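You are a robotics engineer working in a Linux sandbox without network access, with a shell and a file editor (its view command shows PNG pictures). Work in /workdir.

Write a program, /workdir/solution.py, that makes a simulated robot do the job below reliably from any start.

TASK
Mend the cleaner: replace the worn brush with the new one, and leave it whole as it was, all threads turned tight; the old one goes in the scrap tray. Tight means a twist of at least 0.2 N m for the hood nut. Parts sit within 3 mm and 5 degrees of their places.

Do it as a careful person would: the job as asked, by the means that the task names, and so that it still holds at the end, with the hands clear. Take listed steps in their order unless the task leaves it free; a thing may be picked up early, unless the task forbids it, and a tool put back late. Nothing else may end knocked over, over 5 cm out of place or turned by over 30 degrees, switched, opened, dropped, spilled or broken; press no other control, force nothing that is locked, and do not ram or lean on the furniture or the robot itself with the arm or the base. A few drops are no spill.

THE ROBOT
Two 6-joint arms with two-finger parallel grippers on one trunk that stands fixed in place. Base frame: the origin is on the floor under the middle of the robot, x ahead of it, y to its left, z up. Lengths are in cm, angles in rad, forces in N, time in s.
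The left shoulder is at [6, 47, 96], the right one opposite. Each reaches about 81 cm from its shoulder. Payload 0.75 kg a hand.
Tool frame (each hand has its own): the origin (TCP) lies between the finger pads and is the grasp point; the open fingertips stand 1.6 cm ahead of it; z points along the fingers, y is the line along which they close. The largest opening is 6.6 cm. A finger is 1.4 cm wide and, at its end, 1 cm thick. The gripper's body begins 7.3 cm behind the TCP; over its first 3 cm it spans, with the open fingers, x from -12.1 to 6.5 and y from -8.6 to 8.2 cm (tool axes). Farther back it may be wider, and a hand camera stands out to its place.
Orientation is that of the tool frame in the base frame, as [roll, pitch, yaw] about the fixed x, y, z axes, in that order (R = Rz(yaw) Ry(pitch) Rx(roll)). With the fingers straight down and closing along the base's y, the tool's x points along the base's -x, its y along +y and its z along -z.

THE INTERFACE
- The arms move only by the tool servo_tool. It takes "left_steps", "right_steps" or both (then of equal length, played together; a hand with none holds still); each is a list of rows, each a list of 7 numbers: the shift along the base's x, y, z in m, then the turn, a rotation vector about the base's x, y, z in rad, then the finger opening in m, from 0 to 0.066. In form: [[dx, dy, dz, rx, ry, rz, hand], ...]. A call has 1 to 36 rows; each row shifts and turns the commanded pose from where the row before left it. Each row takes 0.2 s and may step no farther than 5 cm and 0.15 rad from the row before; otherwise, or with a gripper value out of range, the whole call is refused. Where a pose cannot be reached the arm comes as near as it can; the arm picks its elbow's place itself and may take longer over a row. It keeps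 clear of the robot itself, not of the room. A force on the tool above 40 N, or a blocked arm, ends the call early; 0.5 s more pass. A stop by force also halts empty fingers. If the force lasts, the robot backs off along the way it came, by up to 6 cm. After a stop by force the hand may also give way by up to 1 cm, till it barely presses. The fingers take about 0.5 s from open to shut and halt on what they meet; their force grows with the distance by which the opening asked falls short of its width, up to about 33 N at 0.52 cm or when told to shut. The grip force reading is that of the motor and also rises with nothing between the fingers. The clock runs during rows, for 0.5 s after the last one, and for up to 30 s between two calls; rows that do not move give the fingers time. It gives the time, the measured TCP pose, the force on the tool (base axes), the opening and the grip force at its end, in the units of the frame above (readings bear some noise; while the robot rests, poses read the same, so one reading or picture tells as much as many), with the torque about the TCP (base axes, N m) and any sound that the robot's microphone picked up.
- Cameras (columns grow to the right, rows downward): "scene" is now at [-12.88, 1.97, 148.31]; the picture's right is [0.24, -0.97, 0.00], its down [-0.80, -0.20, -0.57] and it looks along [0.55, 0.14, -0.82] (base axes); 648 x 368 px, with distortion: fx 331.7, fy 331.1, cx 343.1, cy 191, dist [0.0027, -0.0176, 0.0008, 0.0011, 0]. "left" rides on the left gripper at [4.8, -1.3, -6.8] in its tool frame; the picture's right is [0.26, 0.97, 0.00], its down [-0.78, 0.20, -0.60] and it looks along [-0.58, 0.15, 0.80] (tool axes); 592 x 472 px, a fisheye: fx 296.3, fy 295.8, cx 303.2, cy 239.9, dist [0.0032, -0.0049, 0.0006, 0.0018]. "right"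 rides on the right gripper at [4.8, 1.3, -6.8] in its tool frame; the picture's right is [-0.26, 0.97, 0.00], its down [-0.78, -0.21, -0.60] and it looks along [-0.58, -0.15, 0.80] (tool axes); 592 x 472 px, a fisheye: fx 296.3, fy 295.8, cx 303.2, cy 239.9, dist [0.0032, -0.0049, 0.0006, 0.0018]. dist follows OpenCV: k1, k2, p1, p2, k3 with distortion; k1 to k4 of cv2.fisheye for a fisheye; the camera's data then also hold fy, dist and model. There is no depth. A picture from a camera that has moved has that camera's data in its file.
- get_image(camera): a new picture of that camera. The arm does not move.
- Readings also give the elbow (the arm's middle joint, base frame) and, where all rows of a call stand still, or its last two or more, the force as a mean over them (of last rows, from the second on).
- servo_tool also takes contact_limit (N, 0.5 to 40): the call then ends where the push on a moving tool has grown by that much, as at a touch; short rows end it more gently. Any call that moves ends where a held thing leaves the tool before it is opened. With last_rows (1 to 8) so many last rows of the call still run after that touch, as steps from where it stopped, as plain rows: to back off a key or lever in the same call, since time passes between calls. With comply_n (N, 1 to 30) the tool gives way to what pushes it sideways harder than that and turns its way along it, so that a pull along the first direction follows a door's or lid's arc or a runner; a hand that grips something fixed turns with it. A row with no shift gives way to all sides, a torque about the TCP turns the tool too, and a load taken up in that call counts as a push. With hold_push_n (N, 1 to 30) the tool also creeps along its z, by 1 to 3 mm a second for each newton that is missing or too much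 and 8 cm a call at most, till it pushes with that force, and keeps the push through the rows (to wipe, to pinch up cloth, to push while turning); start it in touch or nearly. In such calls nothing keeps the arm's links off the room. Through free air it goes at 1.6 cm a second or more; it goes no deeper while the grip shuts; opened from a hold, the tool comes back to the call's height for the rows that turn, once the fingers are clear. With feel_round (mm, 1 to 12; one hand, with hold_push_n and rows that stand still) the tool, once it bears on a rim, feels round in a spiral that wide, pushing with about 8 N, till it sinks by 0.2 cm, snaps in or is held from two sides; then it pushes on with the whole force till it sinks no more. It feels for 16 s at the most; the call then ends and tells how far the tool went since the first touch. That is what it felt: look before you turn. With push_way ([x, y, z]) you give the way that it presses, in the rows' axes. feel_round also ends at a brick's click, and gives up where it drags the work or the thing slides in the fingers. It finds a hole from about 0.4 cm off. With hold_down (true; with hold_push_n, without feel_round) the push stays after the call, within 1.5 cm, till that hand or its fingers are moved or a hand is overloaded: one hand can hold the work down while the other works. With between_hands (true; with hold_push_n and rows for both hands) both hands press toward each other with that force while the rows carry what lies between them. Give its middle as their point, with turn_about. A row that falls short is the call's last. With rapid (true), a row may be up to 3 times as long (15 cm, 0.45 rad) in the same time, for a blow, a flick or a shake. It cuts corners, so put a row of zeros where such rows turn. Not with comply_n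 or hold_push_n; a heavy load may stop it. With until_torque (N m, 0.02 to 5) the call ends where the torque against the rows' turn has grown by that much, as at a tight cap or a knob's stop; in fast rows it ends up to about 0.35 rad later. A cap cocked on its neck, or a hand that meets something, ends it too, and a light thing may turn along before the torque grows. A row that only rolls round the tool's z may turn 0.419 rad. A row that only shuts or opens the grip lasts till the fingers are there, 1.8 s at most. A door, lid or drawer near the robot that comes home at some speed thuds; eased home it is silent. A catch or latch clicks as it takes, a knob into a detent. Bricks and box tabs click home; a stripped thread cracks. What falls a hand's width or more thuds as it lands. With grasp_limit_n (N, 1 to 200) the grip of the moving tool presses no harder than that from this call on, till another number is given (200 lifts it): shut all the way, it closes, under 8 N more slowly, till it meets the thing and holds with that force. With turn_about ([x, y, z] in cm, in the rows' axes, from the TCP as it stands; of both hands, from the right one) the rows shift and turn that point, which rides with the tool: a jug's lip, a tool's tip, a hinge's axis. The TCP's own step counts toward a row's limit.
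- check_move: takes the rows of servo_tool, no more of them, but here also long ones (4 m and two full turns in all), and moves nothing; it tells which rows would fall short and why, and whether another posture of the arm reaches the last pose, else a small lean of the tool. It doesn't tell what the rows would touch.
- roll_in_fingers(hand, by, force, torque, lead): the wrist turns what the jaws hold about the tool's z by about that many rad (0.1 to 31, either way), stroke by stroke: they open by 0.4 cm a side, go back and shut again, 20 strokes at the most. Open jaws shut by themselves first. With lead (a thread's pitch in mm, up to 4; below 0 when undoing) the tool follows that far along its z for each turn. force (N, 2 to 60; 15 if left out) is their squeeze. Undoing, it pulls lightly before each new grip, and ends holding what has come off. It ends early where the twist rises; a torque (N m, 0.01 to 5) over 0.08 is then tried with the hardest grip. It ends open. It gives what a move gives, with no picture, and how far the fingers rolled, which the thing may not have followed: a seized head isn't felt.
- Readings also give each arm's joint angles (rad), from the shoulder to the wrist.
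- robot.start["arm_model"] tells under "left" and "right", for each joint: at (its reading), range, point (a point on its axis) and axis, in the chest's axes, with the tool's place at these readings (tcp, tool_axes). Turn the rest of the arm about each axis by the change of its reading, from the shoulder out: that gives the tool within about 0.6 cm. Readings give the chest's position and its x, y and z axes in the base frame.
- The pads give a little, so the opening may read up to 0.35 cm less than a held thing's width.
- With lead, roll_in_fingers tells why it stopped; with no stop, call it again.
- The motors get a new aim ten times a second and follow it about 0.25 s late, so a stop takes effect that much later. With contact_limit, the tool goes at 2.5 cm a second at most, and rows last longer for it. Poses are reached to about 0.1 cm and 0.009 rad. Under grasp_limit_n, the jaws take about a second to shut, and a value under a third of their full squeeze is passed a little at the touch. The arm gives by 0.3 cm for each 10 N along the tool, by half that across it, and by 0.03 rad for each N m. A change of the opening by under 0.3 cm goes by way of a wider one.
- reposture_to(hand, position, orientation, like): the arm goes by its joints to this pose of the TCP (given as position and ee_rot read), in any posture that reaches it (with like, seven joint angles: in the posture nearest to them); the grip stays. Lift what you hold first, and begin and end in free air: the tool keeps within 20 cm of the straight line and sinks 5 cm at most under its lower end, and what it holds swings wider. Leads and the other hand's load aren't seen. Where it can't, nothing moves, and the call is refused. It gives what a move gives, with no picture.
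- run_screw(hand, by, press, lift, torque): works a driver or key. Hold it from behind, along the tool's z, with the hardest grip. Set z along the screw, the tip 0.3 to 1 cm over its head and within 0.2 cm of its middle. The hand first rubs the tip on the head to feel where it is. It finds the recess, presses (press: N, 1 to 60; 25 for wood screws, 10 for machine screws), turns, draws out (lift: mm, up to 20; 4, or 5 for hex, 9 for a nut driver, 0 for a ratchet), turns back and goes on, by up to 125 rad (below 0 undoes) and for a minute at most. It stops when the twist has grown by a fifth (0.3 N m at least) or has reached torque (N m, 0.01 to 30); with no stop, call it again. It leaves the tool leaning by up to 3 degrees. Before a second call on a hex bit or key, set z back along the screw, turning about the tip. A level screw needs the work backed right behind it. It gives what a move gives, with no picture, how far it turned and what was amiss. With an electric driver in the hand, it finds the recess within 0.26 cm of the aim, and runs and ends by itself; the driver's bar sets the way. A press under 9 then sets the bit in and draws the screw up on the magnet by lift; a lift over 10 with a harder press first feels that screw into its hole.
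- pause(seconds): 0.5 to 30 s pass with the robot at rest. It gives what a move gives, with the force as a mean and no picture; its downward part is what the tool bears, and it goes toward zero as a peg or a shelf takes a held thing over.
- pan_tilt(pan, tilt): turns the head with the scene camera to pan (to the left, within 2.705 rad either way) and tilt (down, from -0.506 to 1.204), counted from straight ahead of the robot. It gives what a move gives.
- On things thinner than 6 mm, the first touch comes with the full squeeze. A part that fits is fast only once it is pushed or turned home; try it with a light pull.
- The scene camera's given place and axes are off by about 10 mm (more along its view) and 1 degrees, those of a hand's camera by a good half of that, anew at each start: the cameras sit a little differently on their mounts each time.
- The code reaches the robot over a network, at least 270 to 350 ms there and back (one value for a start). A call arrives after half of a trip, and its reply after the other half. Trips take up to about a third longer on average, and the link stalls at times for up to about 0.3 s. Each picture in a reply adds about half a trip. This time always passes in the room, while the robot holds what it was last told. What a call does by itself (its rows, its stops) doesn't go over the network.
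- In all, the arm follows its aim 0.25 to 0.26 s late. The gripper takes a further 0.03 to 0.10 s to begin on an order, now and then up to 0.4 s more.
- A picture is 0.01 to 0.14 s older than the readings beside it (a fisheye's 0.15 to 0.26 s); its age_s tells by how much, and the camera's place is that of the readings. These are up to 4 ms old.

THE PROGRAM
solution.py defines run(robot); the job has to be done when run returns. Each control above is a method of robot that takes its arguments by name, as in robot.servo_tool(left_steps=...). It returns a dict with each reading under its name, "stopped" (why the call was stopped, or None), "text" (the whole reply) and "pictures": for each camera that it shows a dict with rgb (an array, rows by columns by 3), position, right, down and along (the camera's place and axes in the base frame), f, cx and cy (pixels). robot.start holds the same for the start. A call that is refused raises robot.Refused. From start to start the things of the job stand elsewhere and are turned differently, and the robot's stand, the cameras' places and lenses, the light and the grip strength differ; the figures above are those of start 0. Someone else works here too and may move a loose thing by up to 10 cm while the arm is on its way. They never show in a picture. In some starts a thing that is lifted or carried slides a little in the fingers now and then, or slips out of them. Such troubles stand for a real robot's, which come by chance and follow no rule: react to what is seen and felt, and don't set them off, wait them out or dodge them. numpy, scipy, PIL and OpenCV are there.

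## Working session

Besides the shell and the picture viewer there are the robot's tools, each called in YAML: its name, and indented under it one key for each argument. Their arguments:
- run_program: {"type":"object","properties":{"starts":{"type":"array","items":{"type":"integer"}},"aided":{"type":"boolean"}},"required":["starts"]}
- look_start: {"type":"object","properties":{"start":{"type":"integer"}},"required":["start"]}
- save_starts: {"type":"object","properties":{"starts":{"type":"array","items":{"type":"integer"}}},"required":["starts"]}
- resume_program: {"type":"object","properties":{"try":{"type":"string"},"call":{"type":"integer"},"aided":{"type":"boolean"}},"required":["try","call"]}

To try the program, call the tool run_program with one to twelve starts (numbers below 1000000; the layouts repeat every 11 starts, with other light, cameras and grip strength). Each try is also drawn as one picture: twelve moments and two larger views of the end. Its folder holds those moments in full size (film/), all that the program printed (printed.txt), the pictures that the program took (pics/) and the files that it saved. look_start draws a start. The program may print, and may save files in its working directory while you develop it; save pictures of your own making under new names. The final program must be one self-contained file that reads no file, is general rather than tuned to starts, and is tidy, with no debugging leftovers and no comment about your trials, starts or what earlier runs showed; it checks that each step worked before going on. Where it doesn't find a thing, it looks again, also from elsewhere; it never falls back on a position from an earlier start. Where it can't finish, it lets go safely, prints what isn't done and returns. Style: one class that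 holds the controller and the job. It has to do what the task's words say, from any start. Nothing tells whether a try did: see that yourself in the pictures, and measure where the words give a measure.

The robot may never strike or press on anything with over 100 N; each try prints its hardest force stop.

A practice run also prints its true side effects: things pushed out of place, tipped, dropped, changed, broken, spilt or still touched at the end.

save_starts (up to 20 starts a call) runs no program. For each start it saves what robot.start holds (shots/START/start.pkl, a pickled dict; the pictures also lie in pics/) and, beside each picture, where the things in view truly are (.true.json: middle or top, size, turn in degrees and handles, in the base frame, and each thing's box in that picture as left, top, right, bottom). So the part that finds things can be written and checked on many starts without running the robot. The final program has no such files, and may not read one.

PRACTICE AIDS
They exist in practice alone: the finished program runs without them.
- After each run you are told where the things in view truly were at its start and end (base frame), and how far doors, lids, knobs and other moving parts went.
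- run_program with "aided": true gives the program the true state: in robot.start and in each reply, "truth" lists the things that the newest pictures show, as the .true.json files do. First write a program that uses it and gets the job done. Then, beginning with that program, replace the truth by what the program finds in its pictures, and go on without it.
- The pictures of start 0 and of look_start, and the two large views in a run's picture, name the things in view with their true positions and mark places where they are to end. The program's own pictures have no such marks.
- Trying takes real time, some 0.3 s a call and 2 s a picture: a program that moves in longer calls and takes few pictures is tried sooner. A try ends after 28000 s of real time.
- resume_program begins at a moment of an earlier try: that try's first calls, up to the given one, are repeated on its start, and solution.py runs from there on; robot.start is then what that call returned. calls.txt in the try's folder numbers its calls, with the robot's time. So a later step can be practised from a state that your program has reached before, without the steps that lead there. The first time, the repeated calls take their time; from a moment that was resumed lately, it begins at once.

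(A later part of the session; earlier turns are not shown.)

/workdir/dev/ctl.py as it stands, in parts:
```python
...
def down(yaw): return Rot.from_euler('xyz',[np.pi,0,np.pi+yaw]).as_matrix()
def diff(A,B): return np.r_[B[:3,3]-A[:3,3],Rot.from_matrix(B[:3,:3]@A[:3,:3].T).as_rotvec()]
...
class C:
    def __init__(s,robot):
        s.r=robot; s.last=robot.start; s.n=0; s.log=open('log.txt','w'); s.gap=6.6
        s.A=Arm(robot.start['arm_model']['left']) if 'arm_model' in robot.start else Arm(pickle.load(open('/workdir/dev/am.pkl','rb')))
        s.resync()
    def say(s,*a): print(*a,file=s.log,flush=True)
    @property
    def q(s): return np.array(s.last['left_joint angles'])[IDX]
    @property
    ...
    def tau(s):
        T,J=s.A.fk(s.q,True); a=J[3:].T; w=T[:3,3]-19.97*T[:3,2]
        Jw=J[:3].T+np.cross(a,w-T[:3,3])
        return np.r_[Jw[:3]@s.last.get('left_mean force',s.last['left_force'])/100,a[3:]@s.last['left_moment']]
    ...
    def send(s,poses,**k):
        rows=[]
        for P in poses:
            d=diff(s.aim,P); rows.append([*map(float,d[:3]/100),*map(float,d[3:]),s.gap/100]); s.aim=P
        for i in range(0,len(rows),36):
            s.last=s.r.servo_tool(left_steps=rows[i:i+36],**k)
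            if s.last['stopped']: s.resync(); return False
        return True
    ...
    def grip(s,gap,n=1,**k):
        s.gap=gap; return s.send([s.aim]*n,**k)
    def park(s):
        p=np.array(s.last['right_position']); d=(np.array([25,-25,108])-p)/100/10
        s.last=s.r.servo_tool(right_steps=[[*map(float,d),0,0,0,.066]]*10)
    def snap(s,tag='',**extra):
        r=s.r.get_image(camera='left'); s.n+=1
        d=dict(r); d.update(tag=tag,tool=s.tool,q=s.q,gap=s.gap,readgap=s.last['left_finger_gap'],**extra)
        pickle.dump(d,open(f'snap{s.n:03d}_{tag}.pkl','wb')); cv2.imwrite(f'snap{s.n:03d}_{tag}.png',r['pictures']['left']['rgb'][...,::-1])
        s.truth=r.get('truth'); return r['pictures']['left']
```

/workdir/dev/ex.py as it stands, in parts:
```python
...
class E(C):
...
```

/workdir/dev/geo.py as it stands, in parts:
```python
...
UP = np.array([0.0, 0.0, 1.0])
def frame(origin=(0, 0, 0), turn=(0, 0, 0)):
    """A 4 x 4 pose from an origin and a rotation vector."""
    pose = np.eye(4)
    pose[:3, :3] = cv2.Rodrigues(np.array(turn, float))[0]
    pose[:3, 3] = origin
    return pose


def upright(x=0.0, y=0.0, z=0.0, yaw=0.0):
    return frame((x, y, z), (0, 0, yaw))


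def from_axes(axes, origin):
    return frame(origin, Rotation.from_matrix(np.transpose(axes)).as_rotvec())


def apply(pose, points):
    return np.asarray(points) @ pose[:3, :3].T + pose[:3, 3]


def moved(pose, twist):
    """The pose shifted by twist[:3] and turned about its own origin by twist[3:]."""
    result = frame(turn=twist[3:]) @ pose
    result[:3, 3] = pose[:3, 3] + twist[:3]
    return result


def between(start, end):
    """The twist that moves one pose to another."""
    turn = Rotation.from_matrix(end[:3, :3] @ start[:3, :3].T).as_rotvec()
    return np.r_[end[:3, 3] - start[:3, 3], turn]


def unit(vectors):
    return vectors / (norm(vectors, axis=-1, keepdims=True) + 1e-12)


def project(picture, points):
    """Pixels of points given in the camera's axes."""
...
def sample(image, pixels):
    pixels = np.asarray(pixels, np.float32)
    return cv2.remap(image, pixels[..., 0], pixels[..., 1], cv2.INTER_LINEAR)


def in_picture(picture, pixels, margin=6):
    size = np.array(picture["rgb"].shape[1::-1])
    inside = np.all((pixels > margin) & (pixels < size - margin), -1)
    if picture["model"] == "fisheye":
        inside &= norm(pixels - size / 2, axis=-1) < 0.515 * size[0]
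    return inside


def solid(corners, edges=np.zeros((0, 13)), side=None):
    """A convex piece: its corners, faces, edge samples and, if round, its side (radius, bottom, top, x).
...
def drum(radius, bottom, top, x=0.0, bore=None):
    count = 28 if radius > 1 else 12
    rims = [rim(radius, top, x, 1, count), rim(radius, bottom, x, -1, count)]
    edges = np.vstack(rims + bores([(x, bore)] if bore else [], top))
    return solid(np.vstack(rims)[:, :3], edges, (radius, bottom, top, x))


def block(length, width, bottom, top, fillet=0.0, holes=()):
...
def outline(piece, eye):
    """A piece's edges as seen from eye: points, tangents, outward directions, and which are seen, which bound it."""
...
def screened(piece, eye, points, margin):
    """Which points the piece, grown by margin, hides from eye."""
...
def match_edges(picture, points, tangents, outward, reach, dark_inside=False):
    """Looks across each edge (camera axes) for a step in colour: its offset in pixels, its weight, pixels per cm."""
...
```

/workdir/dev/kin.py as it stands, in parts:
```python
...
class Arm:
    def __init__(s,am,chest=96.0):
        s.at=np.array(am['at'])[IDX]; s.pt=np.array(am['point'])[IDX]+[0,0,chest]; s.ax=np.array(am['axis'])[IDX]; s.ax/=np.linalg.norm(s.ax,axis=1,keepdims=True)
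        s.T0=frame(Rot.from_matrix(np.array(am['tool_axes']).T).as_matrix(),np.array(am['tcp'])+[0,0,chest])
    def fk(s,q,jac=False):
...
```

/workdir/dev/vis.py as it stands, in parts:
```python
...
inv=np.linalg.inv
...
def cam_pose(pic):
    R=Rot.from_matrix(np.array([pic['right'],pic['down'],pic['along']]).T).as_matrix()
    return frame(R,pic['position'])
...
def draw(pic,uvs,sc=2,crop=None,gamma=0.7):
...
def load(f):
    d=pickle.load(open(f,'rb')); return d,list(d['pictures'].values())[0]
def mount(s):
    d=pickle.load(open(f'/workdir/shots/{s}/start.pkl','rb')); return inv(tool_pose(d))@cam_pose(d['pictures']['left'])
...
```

View /workdir/pics/a.png

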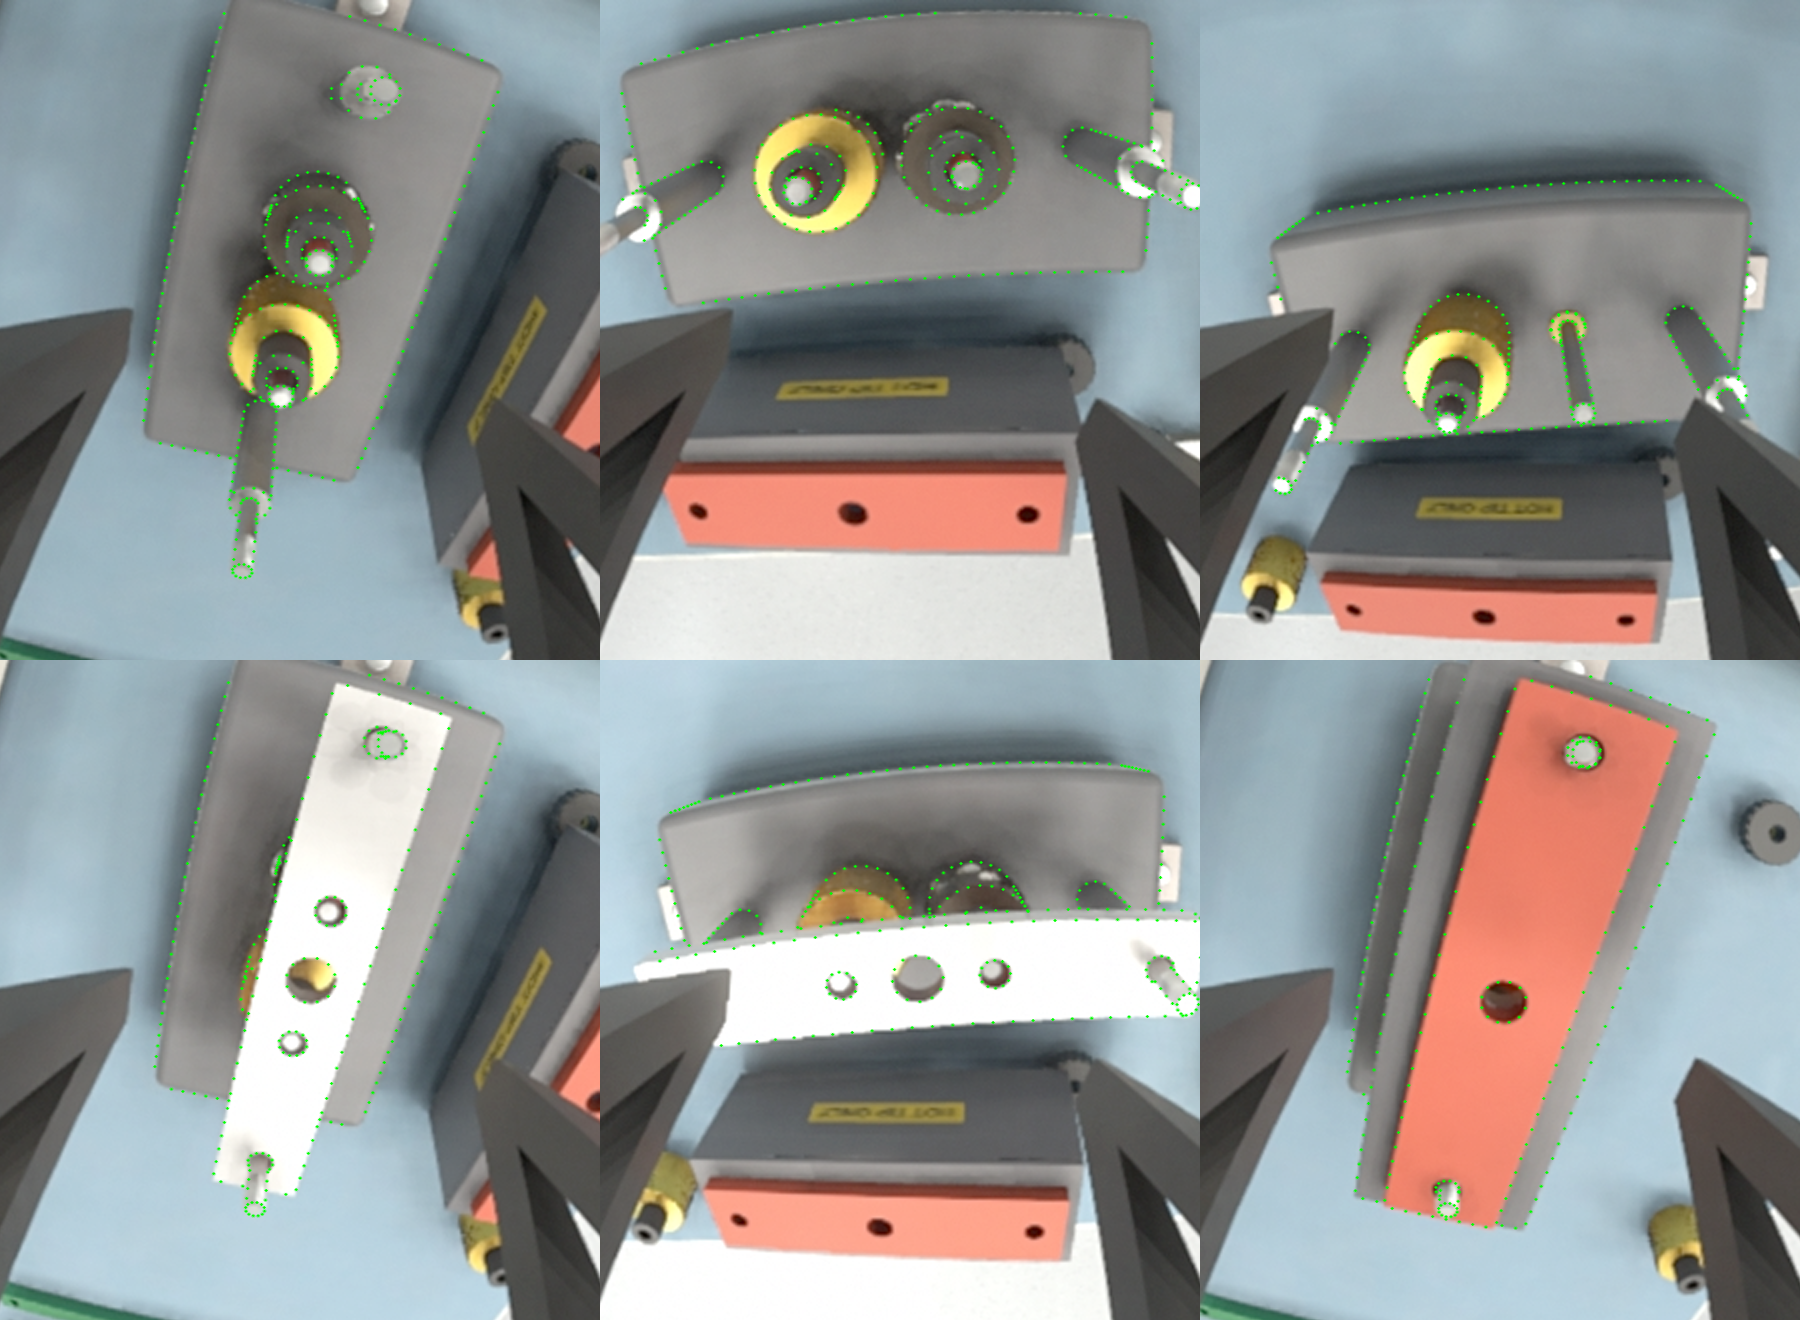

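```bash
cd /workdir
cat > solution.py <<'E'
import sys, os, time
sys.path.insert(0,'/workdir/dev')
from ex import *
def run(robot):
    c=E(robot); c.park()
    def rep(p,R):
        c.last=robot.reposture_to(hand='left',position=list(map(float,p)),orientation=list(map(float,Rot.from_matrix(R).as_euler('xyz'))),like=c.last['left_joint angles'])
        c.aim=frame(R,p); c.say(p,diff(c.aim,c.tool),c.last['t'],c.last['stopped'],c.tau()); c.say(c.last['text'][-200:])
    def shot(tag):
        r=robot.get_image(camera='scene'); c.n+=1; d=dict(r); d.update(tool=c.tool,q=c.q,readgap=c.last['left_finger_gap']); pickle.dump(d,open(f'snap{c.n:03d}_{tag}.pkl','wb'))
    rep([30,45,112],down(0)); rep([30,45,112],down(0)); c.send([c.aim]*3); c.say(diff(c.aim,c.tool),c.tau())
    rep([30.5,45,112],down(0))
    c.last=robot.pan_tilt(pan=.5,tilt=.55)
    eye=np.array([-12,3,149.]); p=np.array([24,22,114.]); v=p+[0,0,9]-eye; v/=np.linalg.norm(v)
    z=np.array([0,0,-1.]); z-=v*(v@z); z/=np.linalg.norm(z)
    for a in(0,1.57,-1.57):
        x=-v*np.cos(a)+np.cross(z,-v)*np.sin(a); R=np.c_[x,np.cross(z,x),z]
        try: rep(p,R); shot('hand')
        except robot.Refused as e: c.say(e)
    for a in(0,1.57):
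        try: rep(p,down(a+.5)); shot('hand')
        except robot.Refused as e: c.say(e)
E
```

```text
(no output)
```

run_program:
  starts: [0]
  aided: true

```text
start 0: the program ran to its end; ended at 23 s after 16 calls; force stops 0; side effects: none; picture: runs/016_start0/film.png
truly, at the start (base frame, cm): new brush middle [52.4, 38.8, 76.3], turned 24.0 degrees; brush hood middle [52.0, 18.7, 81.3], turned -135.0 degrees; splash guard middle [52.0, 18.7, 84.8], turned -135.0 degrees; hood nut middle [55.9, 22.7, 85.9], turned -135.0 degrees; hood nut middle [48.0, 14.8, 85.9], turned -135.0 degrees; scrap top [34.3, 11.0, 74.4], turned -135.0 degrees; scrap tray middle [34.3, 11.0, 75.2], turned -135.0 degrees; leaflet middle [69.9, 2.6, 87.3], turned -142.0 degrees
truly, at the end (base frame, cm): new brush middle [52.4, 38.8, 76.3], turned 24.0 degrees; brush hood middle [52.0, 18.7, 81.3], turned -135.0 degrees; splash guard middle [52.0, 18.7, 84.8], turned -135.0 degrees; hood nut middle [55.9, 22.7, 85.9], turned -135.0 degrees; hood nut middle [48.0, 14.8, 85.9], turned -135.0 degrees; scrap top [34.3, 11.0, 74.4], turned -135.0 degrees; scrap tray middle [34.3, 11.0, 75.2], turned -135.0 degrees
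```

```bash
cd /workdir && cat runs/016_start0/log.txt | grep -v "^right\|^chest\|^head\|^left_\|^ " | cut -c1-200; cat > dev/handv.py <<'E'
from geo import *
import vis,glob
ims=[]
boxes=[((-3.5,6.5),(-8.6,8.6),(-11,-7.3)),((-12.1,-3.5),(-2.5,2.5),(-13,-7.3))]
for f in sorted(glob.glob('../runs/016_start0/snap*.pkl')):
    d,p=vis.load(f); T=inv(vis.cam_pose(p))@d['tool']; uv=[]
    for b in boxes:
        pc=block(b[0][1]-b[0][0],b[1][1]-b[1][0],*b[2]); uv.append(project(p,apply(T,pc['edges'][:,:3]+[np.mean(b[0]),np.mean(b[1]),0])))
    uv.append(project(p,apply(T,np.array([[0,s*3.3,1.6] for s in(-1,1)]+[[0,0,-z] for z in range(0,21,2)]+[[4.8,-1.3,-6.8]]))))
    c=project(p,apply(T,np.array([0,0,-8.]))).astype(int); c=np.clip(c,[110,100],[648-110,368-100])
    ims.append(vis.draw(p,uv,sc=3,crop=(c[0]-100,c[1]-90,c[0]+100,c[1]+90),gamma=.5))
while len(ims)<6: ims.append(ims[0]*0)
cv2.imwrite('../pics/a.png',np.vstack([np.hstack(ims[:3]),np.hstack(ims[3:])]))
E
cd dev; python3 handv.py
```

```text
[30, 45, 112] [ 0.263 -0.17  -0.413  0.001  0.014  0.003] 4.4 None [-0.034  1.275 -0.711  0.104 -0.261  0.008]
, 0.0, 1.712, 0.0, 1.648, 0.859]
[30, 45, 112] [ 0.207 -0.116 -0.423  0.001  0.014  0.003] 5.4 None [ 0.073  1.356 -0.105  0.092 -0.289  0.009]
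, 0.0, 1.712, 0.0, 1.648, 0.859]
[ 0.207 -0.116 -0.423  0.001  0.014  0.003] [ 0.171  1.401 -0.018  0.1   -0.31   0.009]
[30.5, 45, 112] [-0.255 -0.046 -0.471  0.001  0.016  0.003] 7.8 None [ 0.108 -0.509  1.32   0.066  0.024  0.029]
, 0.0, 1.714, 0.0, 1.648, 0.859]
[ 24.  22. 114.] [ 0.066  0.152 -0.502  0.008  0.003  0.004] 11.2 None [ 0.191 -0.639  1.415 -0.085 -0.234 -0.003]
[ 24.  22. 114.] [ 0.061  0.06  -0.375  0.013  0.009  0.009] 13.8 None [-0.302 -0.324 -0.244 -0.04   0.093  0.039]
[ 24.  22. 114.] [ 0.082  0.059 -0.435  0.009  0.008 -0.004] 17.5 None [ 0.227 -0.682 -0.62  -0.14   0.218  0.031]
[ 24.  22. 114.] [ 0.13  -0.084 -0.922  0.021  0.02   0.008] 19.9 None [-0.135  1.167 -0.174  0.071  0.325 -0.001]
[ 24.  22. 114.] [ 0.113 -0.081 -0.922  0.023  0.019  0.   ] 22.5 None [-0.061  1.447  1.133  0.111 -0.168 -0.024]
.0, 1.719, 0.002, 1.649, 0.859]
```

View /workdir/pics/a.png

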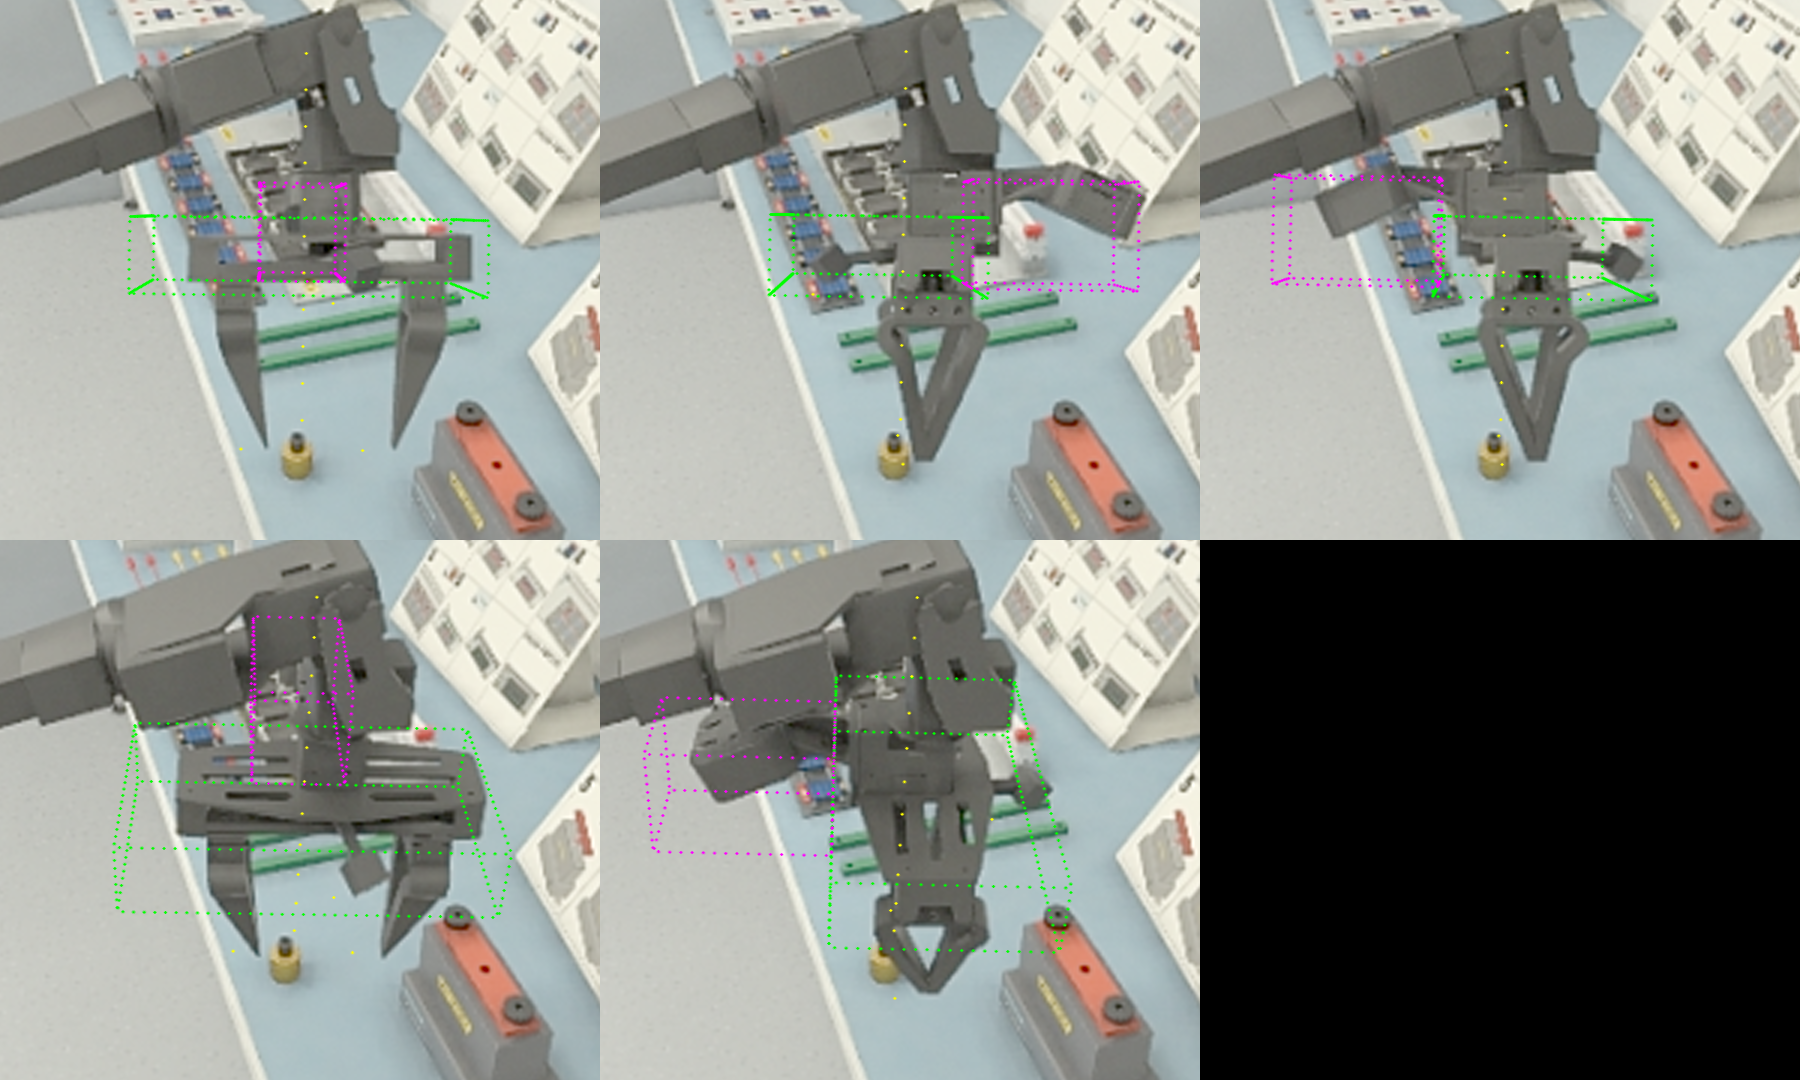

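```bash
cd /workdir
cat > dev/body.py <<'E'


def gap_between(first, second):
    """A lower bound of the distance between two pieces in the same axes."""
    return max((b["corners"] @ a["faces"][:, :3].T + a["faces"][:, 3]).min(0).max()
               for a, b in ((first, second), (second, first)))


def placed(piece, pose):
    normals = piece["faces"][:, :3] @ pose[:3, :3].T
    return {"corners": apply(pose, piece["corners"]),
            "faces": np.c_[normals, piece["faces"][:, 3] - normals @ pose[:3, 3]]}


def cuboid(xs, ys, zs):
    return solid(list(product(xs, ys, zs)))


def grid(centre, reach, step):
    """Points round a centre, out to reach (x, y, z)."""
    axes = [np.arange(-round(r / step), round(r / step) + 1) * step for r in reach]
    return np.stack(np.meshgrid(*axes), -1).reshape(-1, 3) + centre


def spread(*deviations):
    return np.diag(np.square(deviations))


# The cleaner's axes: origin on the bench under its middle, x along it, y towards the arm, z up. Lengths in cm.
STUD_X, STUD_TOP, SPINDLE_X, SPINDLE_TOP, CLEANER_TOP = 5.6, 12.0, 1.725, 9.9, 12.6
PITCH, THREAD = 0.1, 0.65
SEATED_TORQUE, TIGHT_TORQUE = 0.12, 0.32

# seat: height of the underside when fitted; entry: that height when the holes meet their pins;
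# width: across the grip; tips: height of the fingertips over the underside in the grip.
PARTS = {
    "base": dict(colour="grey", pieces=[block(16.0, 8.4, -0.5, 4.3, fillet=0.55)] + [
        piece for side in (-1, 1) for piece in (
            drum(0.59, 4.3, 9.3, side * STUD_X), drum(0.25, 9.3, 11.95, side * STUD_X),
            drum(0.57, 4.3, 4.4, side * SPINDLE_X), drum(0.29, 4.4, 9.78, side * SPINDLE_X))]),
    "tray": dict(colour="gold", pieces=[block(9.0, 9.0, 0, 2.5, fillet=0.3)]),
    "brush": dict(colour="gold", seat=4.4, entry=SPINDLE_TOP, width=1.5, tips=3.45, round=True,
                  pieces=[drum(1.5, 0, 2.97), drum(0.75, 2.97, 4.6, bore=0.4)]),
    "worn brush": dict(colour="grey", seat=4.4, entry=SPINDLE_TOP, width=1.5, tips=3.45, round=True,
                       pieces=[drum(1.355, 0, 2.97), drum(0.75, 2.97, 4.6, bore=0.4)]),
    "bridge": dict(colour="grey", seat=9.3, entry=STUD_TOP, width=2.4, tips=0.15, round=False, pieces=[
        block(13.2, 2.42, 0, 0.8, holes=[(x, 0.35) for x in (-STUD_X, -SPINDLE_X, SPINDLE_X, STUD_X)] + [(0, 0.56)])]),
    "hood": dict(colour="grey", seat=4.3, entry=STUD_TOP - 5.8, width=5.2, tips=4.0, round=False, pieces=[
        block(14.6, 5.2, 0, 6.1, holes=[(-STUD_X, 0.35), (STUD_X, 0.35)])]),
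    "guard": dict(colour="red", seat=10.4, entry=STUD_TOP, width=3.2, tips=0.15, round=False, pieces=[
        block(13.4, 3.2, 0, 0.8, holes=[(-STUD_X, 0.34), (STUD_X, 0.34), (0, 0.5)])]),
    "nut": dict(colour="grey", seat=11.2, entry=STUD_TOP, width=2.5, tips=0.5, round=True,
                pieces=[drum(1.27, 0, 1.4, bore=0.34)]),
}

# The hand, in tool axes. A finger's y counts outward from its own face.
FINGERTIP = 1.6
HAND = [cuboid((-2.9, 2.9), (-8.6, 8.6), (-10.8, -7.3)), cuboid((2.9, 6.6), (-2.6, 0), (-10.2, -6.6)),
        cuboid((-12.1, -2.9), (-2.5, 2.5), (-15, -10)), cuboid((-3.8, 3.8), (-3.8, 3.8), (-23, -10.8))]
FINGER_BULK = [[(x, y, 1.0) for x in (-0.8, 1.0) for y in (0, 1)]
               + [(x, y, z) for x in (-3.1, 3.1) for y in (0.5, 3) for z in (-5, -7.3)]]
FINGER_SHADE = [[(x, y, 1.62) for x in (-0.09, 0.91) for y in (0, 0.2)]
                + [(x, y, -4.6) for x in (-2.35, 2.25) for y in (0.6, 3)],
                [(x, y, z) for y in (0.35, 3.2) for x, z in (
                    (0.43, -1.6), (2.23, -1.6), (3.44, -2.4), (4.05, -3.6), (4.07, -7.5), (-2.3, -7.5), (-2.3, -4.6))]]
# A finger's outline in the hand's camera: from, to, outward, samples.
FINGER_EDGES = [((0.71, -0.007, 1.6), (0.11, -0.007, 1.6), (0, -1, 0), 8),
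                ((-0.16, 0.016, 1.37), (-1.705, 0.458, -3.01), (-1, -1, 0), 30),
                ((0.946, 0.304, 1.355), (1.447, 1.358, -1.03), (0, 1, 1), 20)]

# The arm: its six joints among the seven readings, and how far each trails its command (rad).
JOINTS = [0, 1, 3, 4, 5, 6]
FRICTION = np.array([3.0, 11.5, 4.5, 5.0, 5.0, 3.0]) * 1e-3
WRIST_TO_TCP, WRIST_REACH = 19.97, 59.0
OPEN, ROLL_SPAN = 6.6, 2.5
STANDBY = {"left": (30, 45, 112), "right": (25, -25, 108)}
TRIES = 5


class Mender:
    """Changes the cleaner's worn brush with the left arm, guided by the hand's camera."""

    def __init__(self, robot):
        self.robot = robot
        self.reading = robot.start
        model = robot.start["arm_model"]["left"]
        chest = np.array(robot.start["chest position"])
        self.zero = np.array(model["at"])[JOINTS]
        self.limits = np.array(model["range"])[JOINTS]
        self.pivots = np.array(model["point"])[JOINTS] + chest
        self.axes = unit(np.array(model["axis"])[JOINTS])
        self.tool = from_axes(model["tool_axes"], model["tcp"] + chest)
        self.mount = inv(self.tool) @ self.given_pose(robot.start["pictures"]["left"])
        self.opening = OPEN
        self.aim = self.forward(self.joints)[0]
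        self.friction, self.sag, self.moves = FRICTION.copy(), np.zeros(6), 0
        self.offsets, self.stand, self.flange = np.zeros(6), np.eye(4), np.eye(4)
        self.doubt = spread(0.01, *[0.03] * 4, 0.02, 1.5, 1.5, 1.5, 0.03, *[0.04] * 3, *[0.004] * 3)
        self.last_seen_from = self.joints
        self.scene = self.given_pose(robot.start["pictures"]["scene"])
        self.things, self.held = [], None

    # ---- Kinematics

    @property
    def joints(self):
        return np.array(self.reading["left_joint angles"])[JOINTS]

    @property
    def hand(self):
        return self.kinematics(self.joints)[0]

    def forward(self, joints):
        """The tool's pose in the base frame as the motors have it, with each joint's axis and pivot."""
        chain, axes, pivots = np.eye(4), [], []
        for axis, pivot, angle in zip(self.axes, self.pivots, joints - self.zero):
            axes.append(chain[:3, :3] @ axis)
            pivots.append(apply(chain, pivot))
            link = frame(turn=axis * angle)
            link[:3, 3] = pivot - link[:3, :3] @ pivot
            chain = chain @ link
        return chain @ self.tool, np.array(axes), np.array(pivots)

    def kinematics(self, joints, point=(0, 0, 0)):
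        """The tool's true pose in the cleaner's axes, and the Jacobian of a point on it."""
        pose, axes, pivots = self.forward(joints + self.offsets)
        pose = self.stand @ pose @ self.flange
        axes = axes @ self.stand[:3, :3].T
        return pose, np.c_[np.cross(axes, apply(pose, point) - apply(self.stand, pivots)), axes].T

    def solve(self, goal, joints):
        """Joint angles for a pose, or None where the arm can't take it."""
        for _ in range(40):
            pose, jacobian = self.kinematics(joints)
            error = between(pose, goal)
            if norm(error) < 1e-4:
                return joints if np.all(np.abs(joints - self.limits.mean(1)) < np.ptp(self.limits, 1) / 2 - 0.05) else None
            step = np.linalg.solve(jacobian, error)
            joints = joints + step / max(1, np.abs(step[:5]).max() / 0.2)
            joints[2] = max(joints[2], 0.1)
            joints[5] = (joints[5] + np.pi) % (2 * np.pi) - np.pi
        return None

    def within_reach(self, pose):
        """The pose, leaned towards the shoulder as far as the reach needs, about the grip or the held part's holes."""
        pivot = np.array([0, 0, FINGERTIP - 0.4])
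        if self.held:
            pivot = apply(self.held.pose, UP * (STUD_TOP - self.held.entry if self.held.kind == "hood" else 0))
        centre = apply(pose, pivot)
        for _ in range(60):
            arm = apply(pose, -WRIST_TO_TCP * UP) - apply(self.stand, self.pivots[1])
            excess = norm(arm) - WRIST_REACH
            if excess < 0.005:
                break
            turn = unit(np.cross(pose[:3, 2], arm)) * min(excess / 25, 0.1)
            pose = frame(centre, turn) @ frame(-centre) @ pose
        return pose

    # ---- Motion

    def send(self, commands, **options):
        """Plays joint commands, one a row. Tells whether they ran to the end."""
        for first in range(0, len(commands), 36):
            rows = []
            for command in commands[first:first + 36]:
                pose = self.forward(command - self.sag)[0]
                step = between(self.aim, pose)
                rows.append([*(step[:3] / 100).tolist(), *step[3:].tolist(), self.opening / 100])
                self.aim = pose
            self.reading = self.robot.servo_tool(left_steps=rows, **options)
            if self.reading["stopped"]:
                self.aim = self.forward(self.joints)[0]
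                return False
        return True

    def follow(self, path, free=True):
        """Leads each joint along a path by as much as its friction holds it back, then lets it rest there.

        In free air, what is left of the error corrects the estimates of sag and friction.
        """
        path = np.array([self.joints, *path])
        steps = np.diff(path, axis=0)
        ways = np.sign(steps) * (np.abs(steps).sum(0) > 0.25 * FRICTION)
        led = list(path[1:] + ways * self.friction)
        finished = self.send([path[0] + ways[0] * self.friction, *led, led[-1], led[-1], path[-1]])
        if self.held and not self.is_holding():
            raise RuntimeError(f"the {self.held.kind} left the fingers")
        if not finished:
            raise RuntimeError(self.reading["stopped"])
        if free:
            self.moves += 1
            error = np.clip(self.joints - path[-1], -1.5 * FRICTION, 1.5 * FRICTION)
            self.sag += max(0.3, 1 / self.moves) * error * np.abs(ways[-1])
            self.friction = np.clip(self.friction - 0.15 * ways[-1] * error, 0.5 * FRICTION, 1.7 * FRICTION)

    def joints_for(self, pose, seed=None):
        joints = self.solve(self.within_reach(pose), self.joints if seed is None else seed)
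        if joints is None:
            raise RuntimeError("a pose is out of the arm's reach")
        return joints

    @staticmethod
    def eased(rows):
        rows = int(np.ceil(rows * np.pi / 2)) + 1
        return (1 - np.cos(np.linspace(0, np.pi, rows + 1)[1:])) / 2

    def glide(self, goal, pace=1.5, free=True):
        """Moves along a straight line, by pace cm a row at most."""
        start = self.hand
        twist = between(start, goal)
        path = [self.joints]
        for share in self.eased(max(norm(twist[:3]) / pace, norm(twist[3:]) / 0.08)):
            path.append(self.joints_for(moved(start, twist * share), path[-1]))
        self.follow(path[1:], free)

    def settle(self, goal, aside=0.12, height=0.12):
        """Glides to a pose until the hand is within the given errors (cm) of it."""
        for attempt in range(5):
            error = between(self.hand, self.within_reach(goal))
            if norm(error[:2]) < aside and abs(error[2]) < height and norm(error[3:]) < 0.02:
                return
            self.glide(goal)

    def swing(self, goal):
        """Moves to a pose by the joints, which keeps the wrist's roll within its range."""
        start, end = self.joints, self.joints_for(goal)
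        change = np.abs(end - start)
        rows = max(norm(goal[:3, 3] - self.hand[:3, 3]) / 3, norm(change[[0, 3, 4, 5]], 1) / 0.125, change.max() / 0.125)
        self.follow([start + (end - start) * share for share in self.eased(rows)])

    def at_safe_height(self, pose):
        """The pose, raised until the fingers and what they hold pass over the cleaner."""
        lowest = apply(pose, FINGERTIP * UP)[2]
        if self.held:
            lowest = min(lowest, apply(pose @ self.held.pose, self.held.pieces[0]["corners"])[:, 2].min())
        return frame(UP * max(0, CLEANER_TOP + 2 - lowest)) @ pose

    def rise(self):
        raised = self.at_safe_height(self.hand)
        if raised[2, 3] > self.hand[2, 3] + 0.5:
            self.glide(raised, free=False)

    def travel(self, goal):
        """Goes up, across and down to a pose."""
        self.rise()
        raised = self.at_safe_height(goal)
        self.swing(raised)
        if raised[2, 3] > goal[2, 3]:
            self.glide(goal, pace=2.5)

    def set_fingers(self, opening, **options):
        """Moves the fingers while the arm rests where it is."""
        self.opening = min(opening, OPEN)
        self.send([self.joints] * 3, **options)

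    def is_holding(self, thing=None):
        return self.opening == 0 and -0.5 < self.reading["left_finger_gap"] - (thing or self.held).width < 0.35

    def roll(self, angle, step=0.4, **options):
        """Rolls the wrist to an angle. Tells whether it got there."""
        start = self.joints
        rows = int(np.ceil(abs(angle - start[5]) / step))
        return self.send([np.r_[start[:5], roll] for roll in np.linspace(start[5], angle, rows + 1)], **options)

    def stand_by(self, side):
        """Takes an arm out of the way, fingers down. This also makes its commanded pose known."""
        orientation = [np.pi, 0.0, np.pi]
        self.reading = self.robot.reposture_to(hand=side, position=list(STANDBY[side]), orientation=orientation,
                                               like=self.reading[f"{side}_joint angles"])
        if side == "left":
            self.aim = frame(STANDBY[side], Rotation.from_euler("xyz", orientation).as_rotvec())

    # ---- Seeing

    @staticmethod
    def given_pose(picture):
        return from_axes([picture["right"], picture["down"], picture["along"]], picture["position"])

    def take_picture(self, camera="left"):
        picture = dict(self.robot.get_image(camera=camera)["pictures"][camera])
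        picture["tone"] = np.sqrt(picture["rgb"].astype(np.float32) / 255 + 0.01)
        picture["pose"] = self.hand @ self.mount if camera == "left" else self.scene
        return picture

    @staticmethod
    def fingers(shapes, opening):
        return [solid((np.array(shape) + [0, opening / 2, 0]) * [1, side, 1]) for shape in shapes for side in (-1, 1)]

    def world_pose(self, thing, camera=None):
        if thing is not self.held:
            return thing.pose
        return (self.hand if camera is None else camera @ inv(self.mount)) @ thing.pose

    def screens(self, picture):
        """Every piece that may hide another in a picture: its owner, the piece, its pose and a margin."""
        found = [(thing, piece, self.world_pose(thing, picture["pose"]), -0.03)
                 for thing in self.things if thing.place for piece in thing.pieces]
        if picture["model"] == "fisheye":
            hand = picture["pose"] @ inv(self.mount)
            found += [(None, piece, hand, 0.1) for piece in self.fingers(FINGER_SHADE, self.reading["left_finger_gap"])]
        return found

    def colours(self, picture, ignore=None):
        """How red, gold or grey each pixel is beside the bench's own colour; NaN where something known is in front."""
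        rgb = cv2.GaussianBlur(picture["rgb"].astype(np.float32), (0, 0), 0.7)
        bluish = rgb[(rgb[..., 2] > 1.2 * rgb[..., 0]) & (rgb[..., 2] > 70)]
        red, green, blue = np.moveaxis(np.log((rgb + 8) / (np.median(bluish, 0) + 8)), -1, 0)
        other = np.clip(np.maximum((red - blue - 0.08) / 0.16, (-green - 0.7) / 0.3), 0, 1)
        reddish = np.clip((red - green - 0.6) / 0.2, 0, 1)
        golden = np.clip((green - blue - 0.45) / 0.25, 0, 1) * (1 - reddish)
        hidden = np.zeros(other.shape, np.uint8)
        for owner, piece, pose, _ in self.screens(picture):
            corners = apply(inv(picture["pose"]) @ pose, piece["corners"])
            if (owner is None or owner is not ignore) and (owner is None or corners[:, 2].min() > 0):
                pixels = project(picture, (corners[:, None] + corners).reshape(-1, 3) / 2)
                cv2.fillConvexPoly(hidden, cv2.convexHull(pixels.round().astype(np.int32)), 1)
        hidden |= ~in_picture(picture, np.moveaxis(np.indices(other.shape)[::-1], 0, -1), margin=2)
        shares = {"red": reddish, "gold": golden, "grey": other * (1 - reddish) * (1 - golden), "bench": 1 - other}
        return {name: np.where(hidden, np.nan, share).astype(np.float32) for name, share in shares.items()}

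    @staticmethod
    def search(picture, image, piece, centres, attitudes, depth):
        """The pose at which a piece's outline best parts its colour in image from the rest, with its score."""
        best, to_camera = (0.0, None), inv(picture["pose"])
        cells = np.unique(np.round((centres[:, :2] - centres[:, :2].mean(0)) / 7), axis=0, return_inverse=True)[1].ravel()
        for cell, attitude in product(np.unique(cells), attitudes):
            spots = centres[cells == cell]
            pose = frame(spots.mean(0)) @ attitude
            points, _, outward, _, bounding = outline(piece, apply(inv(pose), picture["pose"][:3, 3]))
            points, outward = points[bounding], outward[bounding]
            inner, outer = (sample(image, project(picture, apply(to_camera, spots[:, None] + apply(attitude, rim))), np.nan)
                            for rim in (points - depth * outward, points + depth * outward))
            contrast = inner - outer
            scores = np.nansum(contrast, 1) / np.maximum(np.isfinite(contrast).sum(1), 0.7 * len(points))
            if scores.max() > best[0]:
                best = scores.max(), frame(spots[scores >= scores.max() - 0.01].mean(0)) @ attitude
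        return best

    def fit(self, picture, camera_spread, things, reaches=(6, 4, 3, 2, 2)):
        """Fits the camera's pose and those of the things to their edges in a picture.

        Each thing gets its new pose and, as match, the share of its edges that were found. Returns the camera's spread.
        """
        priors = [picture["pose"]] + [thing.pose for thing in things]
        spreads = [camera_spread] + [thing.spread for thing in things]
        for reach in reaches:
            poses = [picture["pose"]] + [thing.pose for thing in things]
            normal = block_diag(*map(inv, spreads))
            pull = normal @ np.concatenate([between(pose, prior) for pose, prior in zip(poses, priors)])
            screens, eye = self.screens(picture), picture["pose"][:3, 3]
            for index, thing in enumerate(things, 1):
                pose = self.world_pose(thing, picture["pose"])
                points, tangents, outward = self.visible_edges(picture, thing, pose, screens)
                thing.match, thing.edges = 0.0, len(points)
                if not len(points):
                    continue
                view = inv(picture["pose"]) @ pose
                offset, weight, scale = match_edges(
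                    picture, apply(view, points), tangents @ view[:3, :3].T, outward @ view[:3, :3].T, reach)
                thing.match = np.mean((weight > 0.25) & (np.abs(offset) < 1.3))
                rows = np.zeros((len(points), len(pull)))
                push = outward @ thing.pose[:3, :3].T
                rows[:, 6 * index:6 * index + 6] = np.c_[push, np.cross(points @ thing.pose[:3, :3].T, push)]
                if thing is not self.held:
                    rows[:, :6] = -np.c_[push, np.cross(apply(pose, points) - eye, push)]
                rows *= scale[:, None]
                weight = weight / (1 + (offset / max(0.6, reach / 3)) ** 2) / max(1.0, reach / 3) ** 2
                normal += rows.T @ (rows * weight[:, None])
                pull += rows.T @ (weight * offset)
            covariance = inv(normal)
            twists = (covariance @ pull).reshape(-1, 6)
            picture["pose"] = moved(picture["pose"], twists[0])
            for thing, twist in zip(things, twists[1:]):
                thing.pose = moved(thing.pose, twist)
        for index, thing in enumerate(things, 1):
            thing.fitted_spread = covariance[6 * index:6 * index + 6, 6 * index:6 * index + 6]
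        return covariance[:6, :6]

    @staticmethod
    def visible_edges(picture, thing, pose, screens):
        """Points, tangents and outward directions, in the thing's axes, of those of its edges that the picture shows."""
        eye = picture["pose"][:3, 3]
        parts = [outline(piece, apply(inv(pose), eye)) for piece in thing.pieces]
        points, tangents, outward, seen, _ = map(np.concatenate, zip(*parts))
        owners = np.repeat([id(piece) for piece in thing.pieces], [len(part[0]) for part in parts])
        world = apply(pose, points)
        seen &= in_picture(picture, project(picture, apply(inv(picture["pose"]), world)))
        if thing.kind in ("base", "hood"):
            seen &= points[:, 2] > 0.6
        for owner, piece, place, margin in screens:
            check = seen & ((owner is not thing) | (owners != id(piece)))
            seen[check] = ~screened(piece, apply(inv(place), eye), apply(inv(place), world[check]), margin)
        return points[seen], tangents[seen], outward[seen]

    def calibrate_camera(self):
        """Finds how the camera sits on the hand from the outlines of the fingers at several openings."""
        views = []
        for opening in (5.0, 3.5, 2.0, OPEN):
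            self.set_fingers(opening)
            edges = []
            for side, (index, (start, end, outward, count)) in product((-1, 1), enumerate(FINGER_EDGES)):
                if side > 0 or index == 2 or opening > (6.0, 3.4)[index]:
                    points = np.linspace(start, end, count) + [0, opening / 2, 0]
                    edges.append(np.c_[points, np.tile([*unit(points[1] - points[0]), *outward], (count, 1))]
                                 * np.tile([1, side, 1], 3))
            views.append((self.take_picture(), np.split(np.vstack(edges), 3, axis=1)))
        given, prior = self.mount, inv(spread(0.8, 0.8, 0.8, 0.02, 0.02, 0.02))
        for reach in (45, 35, 25, 15, 8, 5, 3, 2, 2):
            normal, pull, found = prior.copy(), prior @ between(self.mount, given), []
            for picture, (points, tangents, outward) in views:
                rays, turn = points - self.mount[:3, 3], self.mount[:3, :3]
                across = unit(np.cross(tangents, rays))
                across *= np.sign(np.sum(across * outward, 1))[:, None]
                offset, weight, scale = match_edges(picture, rays @ turn, tangents @ turn, across @ turn, reach, True)
                found.append((weight > 0.25) & (np.abs(offset) < 1))
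                rows = -np.c_[across, np.cross(rays, across)] * scale[:, None]
                weight = weight / (1 + (offset / max(0.5, reach / 3)) ** 2) / max(0.7, reach / 3) ** 2
                normal += rows.T @ (rows * weight[:, None])
                pull += rows.T @ (weight * offset)
            self.mount = moved(self.mount, np.linalg.solve(normal, pull))
        if np.concatenate(found).mean() < 0.6:
            self.mount = given
            raise RuntimeError("the fingers weren't made out in the hand's camera")

    def look(self, loose=None, picture=None, reaches=(6, 4, 3, 2, 2)):
        """Measures the cleaner, the held part and a loose thing in a picture, and corrects the arm's model by it.

        The model is a Kalman filter over the joints' offsets, the robot's stand and the hand's seat on the wrist.
        """
        picture = picture or self.take_picture()
        self.doubt[:6, :6] += spread(*(0.0005 + 0.004 * np.abs(self.joints - self.last_seen_from)))
        self.last_seen_from = self.joints
        hand, jacobian = self.kinematics(self.joints, self.mount[:3, 3])
        expected, axes = hand @ self.mount, hand[:3, :3].T
        effects = np.c_[jacobian, np.eye(6)[:, :3], np.r_[np.cross(UP, expected[:3, 3]), UP],
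                        np.c_[axes, 0 * axes].T, np.c_[np.cross(axes, expected[:3, 3] - hand[:3, 3]), axes].T]
        before = effects @ self.doubt @ effects.T + spread(*[0.03] * 3, *[0.0012] * 3)
        marks = [thing for thing in self.things if thing.place == "cleaner"]
        things = marks + [thing for thing in (self.held, loose) if thing and thing.place != "cleaner"]
        poses, start = [thing.pose for thing in things], picture["pose"]
        after = self.fit(picture, before, things, reaches, expected)
        edges = sum(thing.edges for thing in marks)
        picture["match"] = sum(thing.match * thing.edges for thing in marks) / edges if edges > 30 else None
        if picture["match"] is not None and picture["match"] < 0.4:
            for thing, pose in zip(things, poses):
                thing.pose = pose
            picture["pose"], things = expected, things[len(marks):]
            self.fit(picture, 1e-4 * before, things, reaches)
        elif picture["match"] is not None:
            gain = self.doubt @ effects.T @ inv(before)
            change = gain @ between(expected, picture["pose"])
            self.doubt -= gain @ (before - after) @ gain.T
            self.offsets += change[:6]
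            self.stand = upright(*change[6:10]) @ self.stand
            self.flange = self.flange @ frame(change[10:13], change[13:])
        for thing in things:
            if thing.match > 0.4:
                thing.spread = thing.fitted_spread + 0.1 * PLAY[thing.place]
        return picture
E
echo
```

```text
(no output)
```

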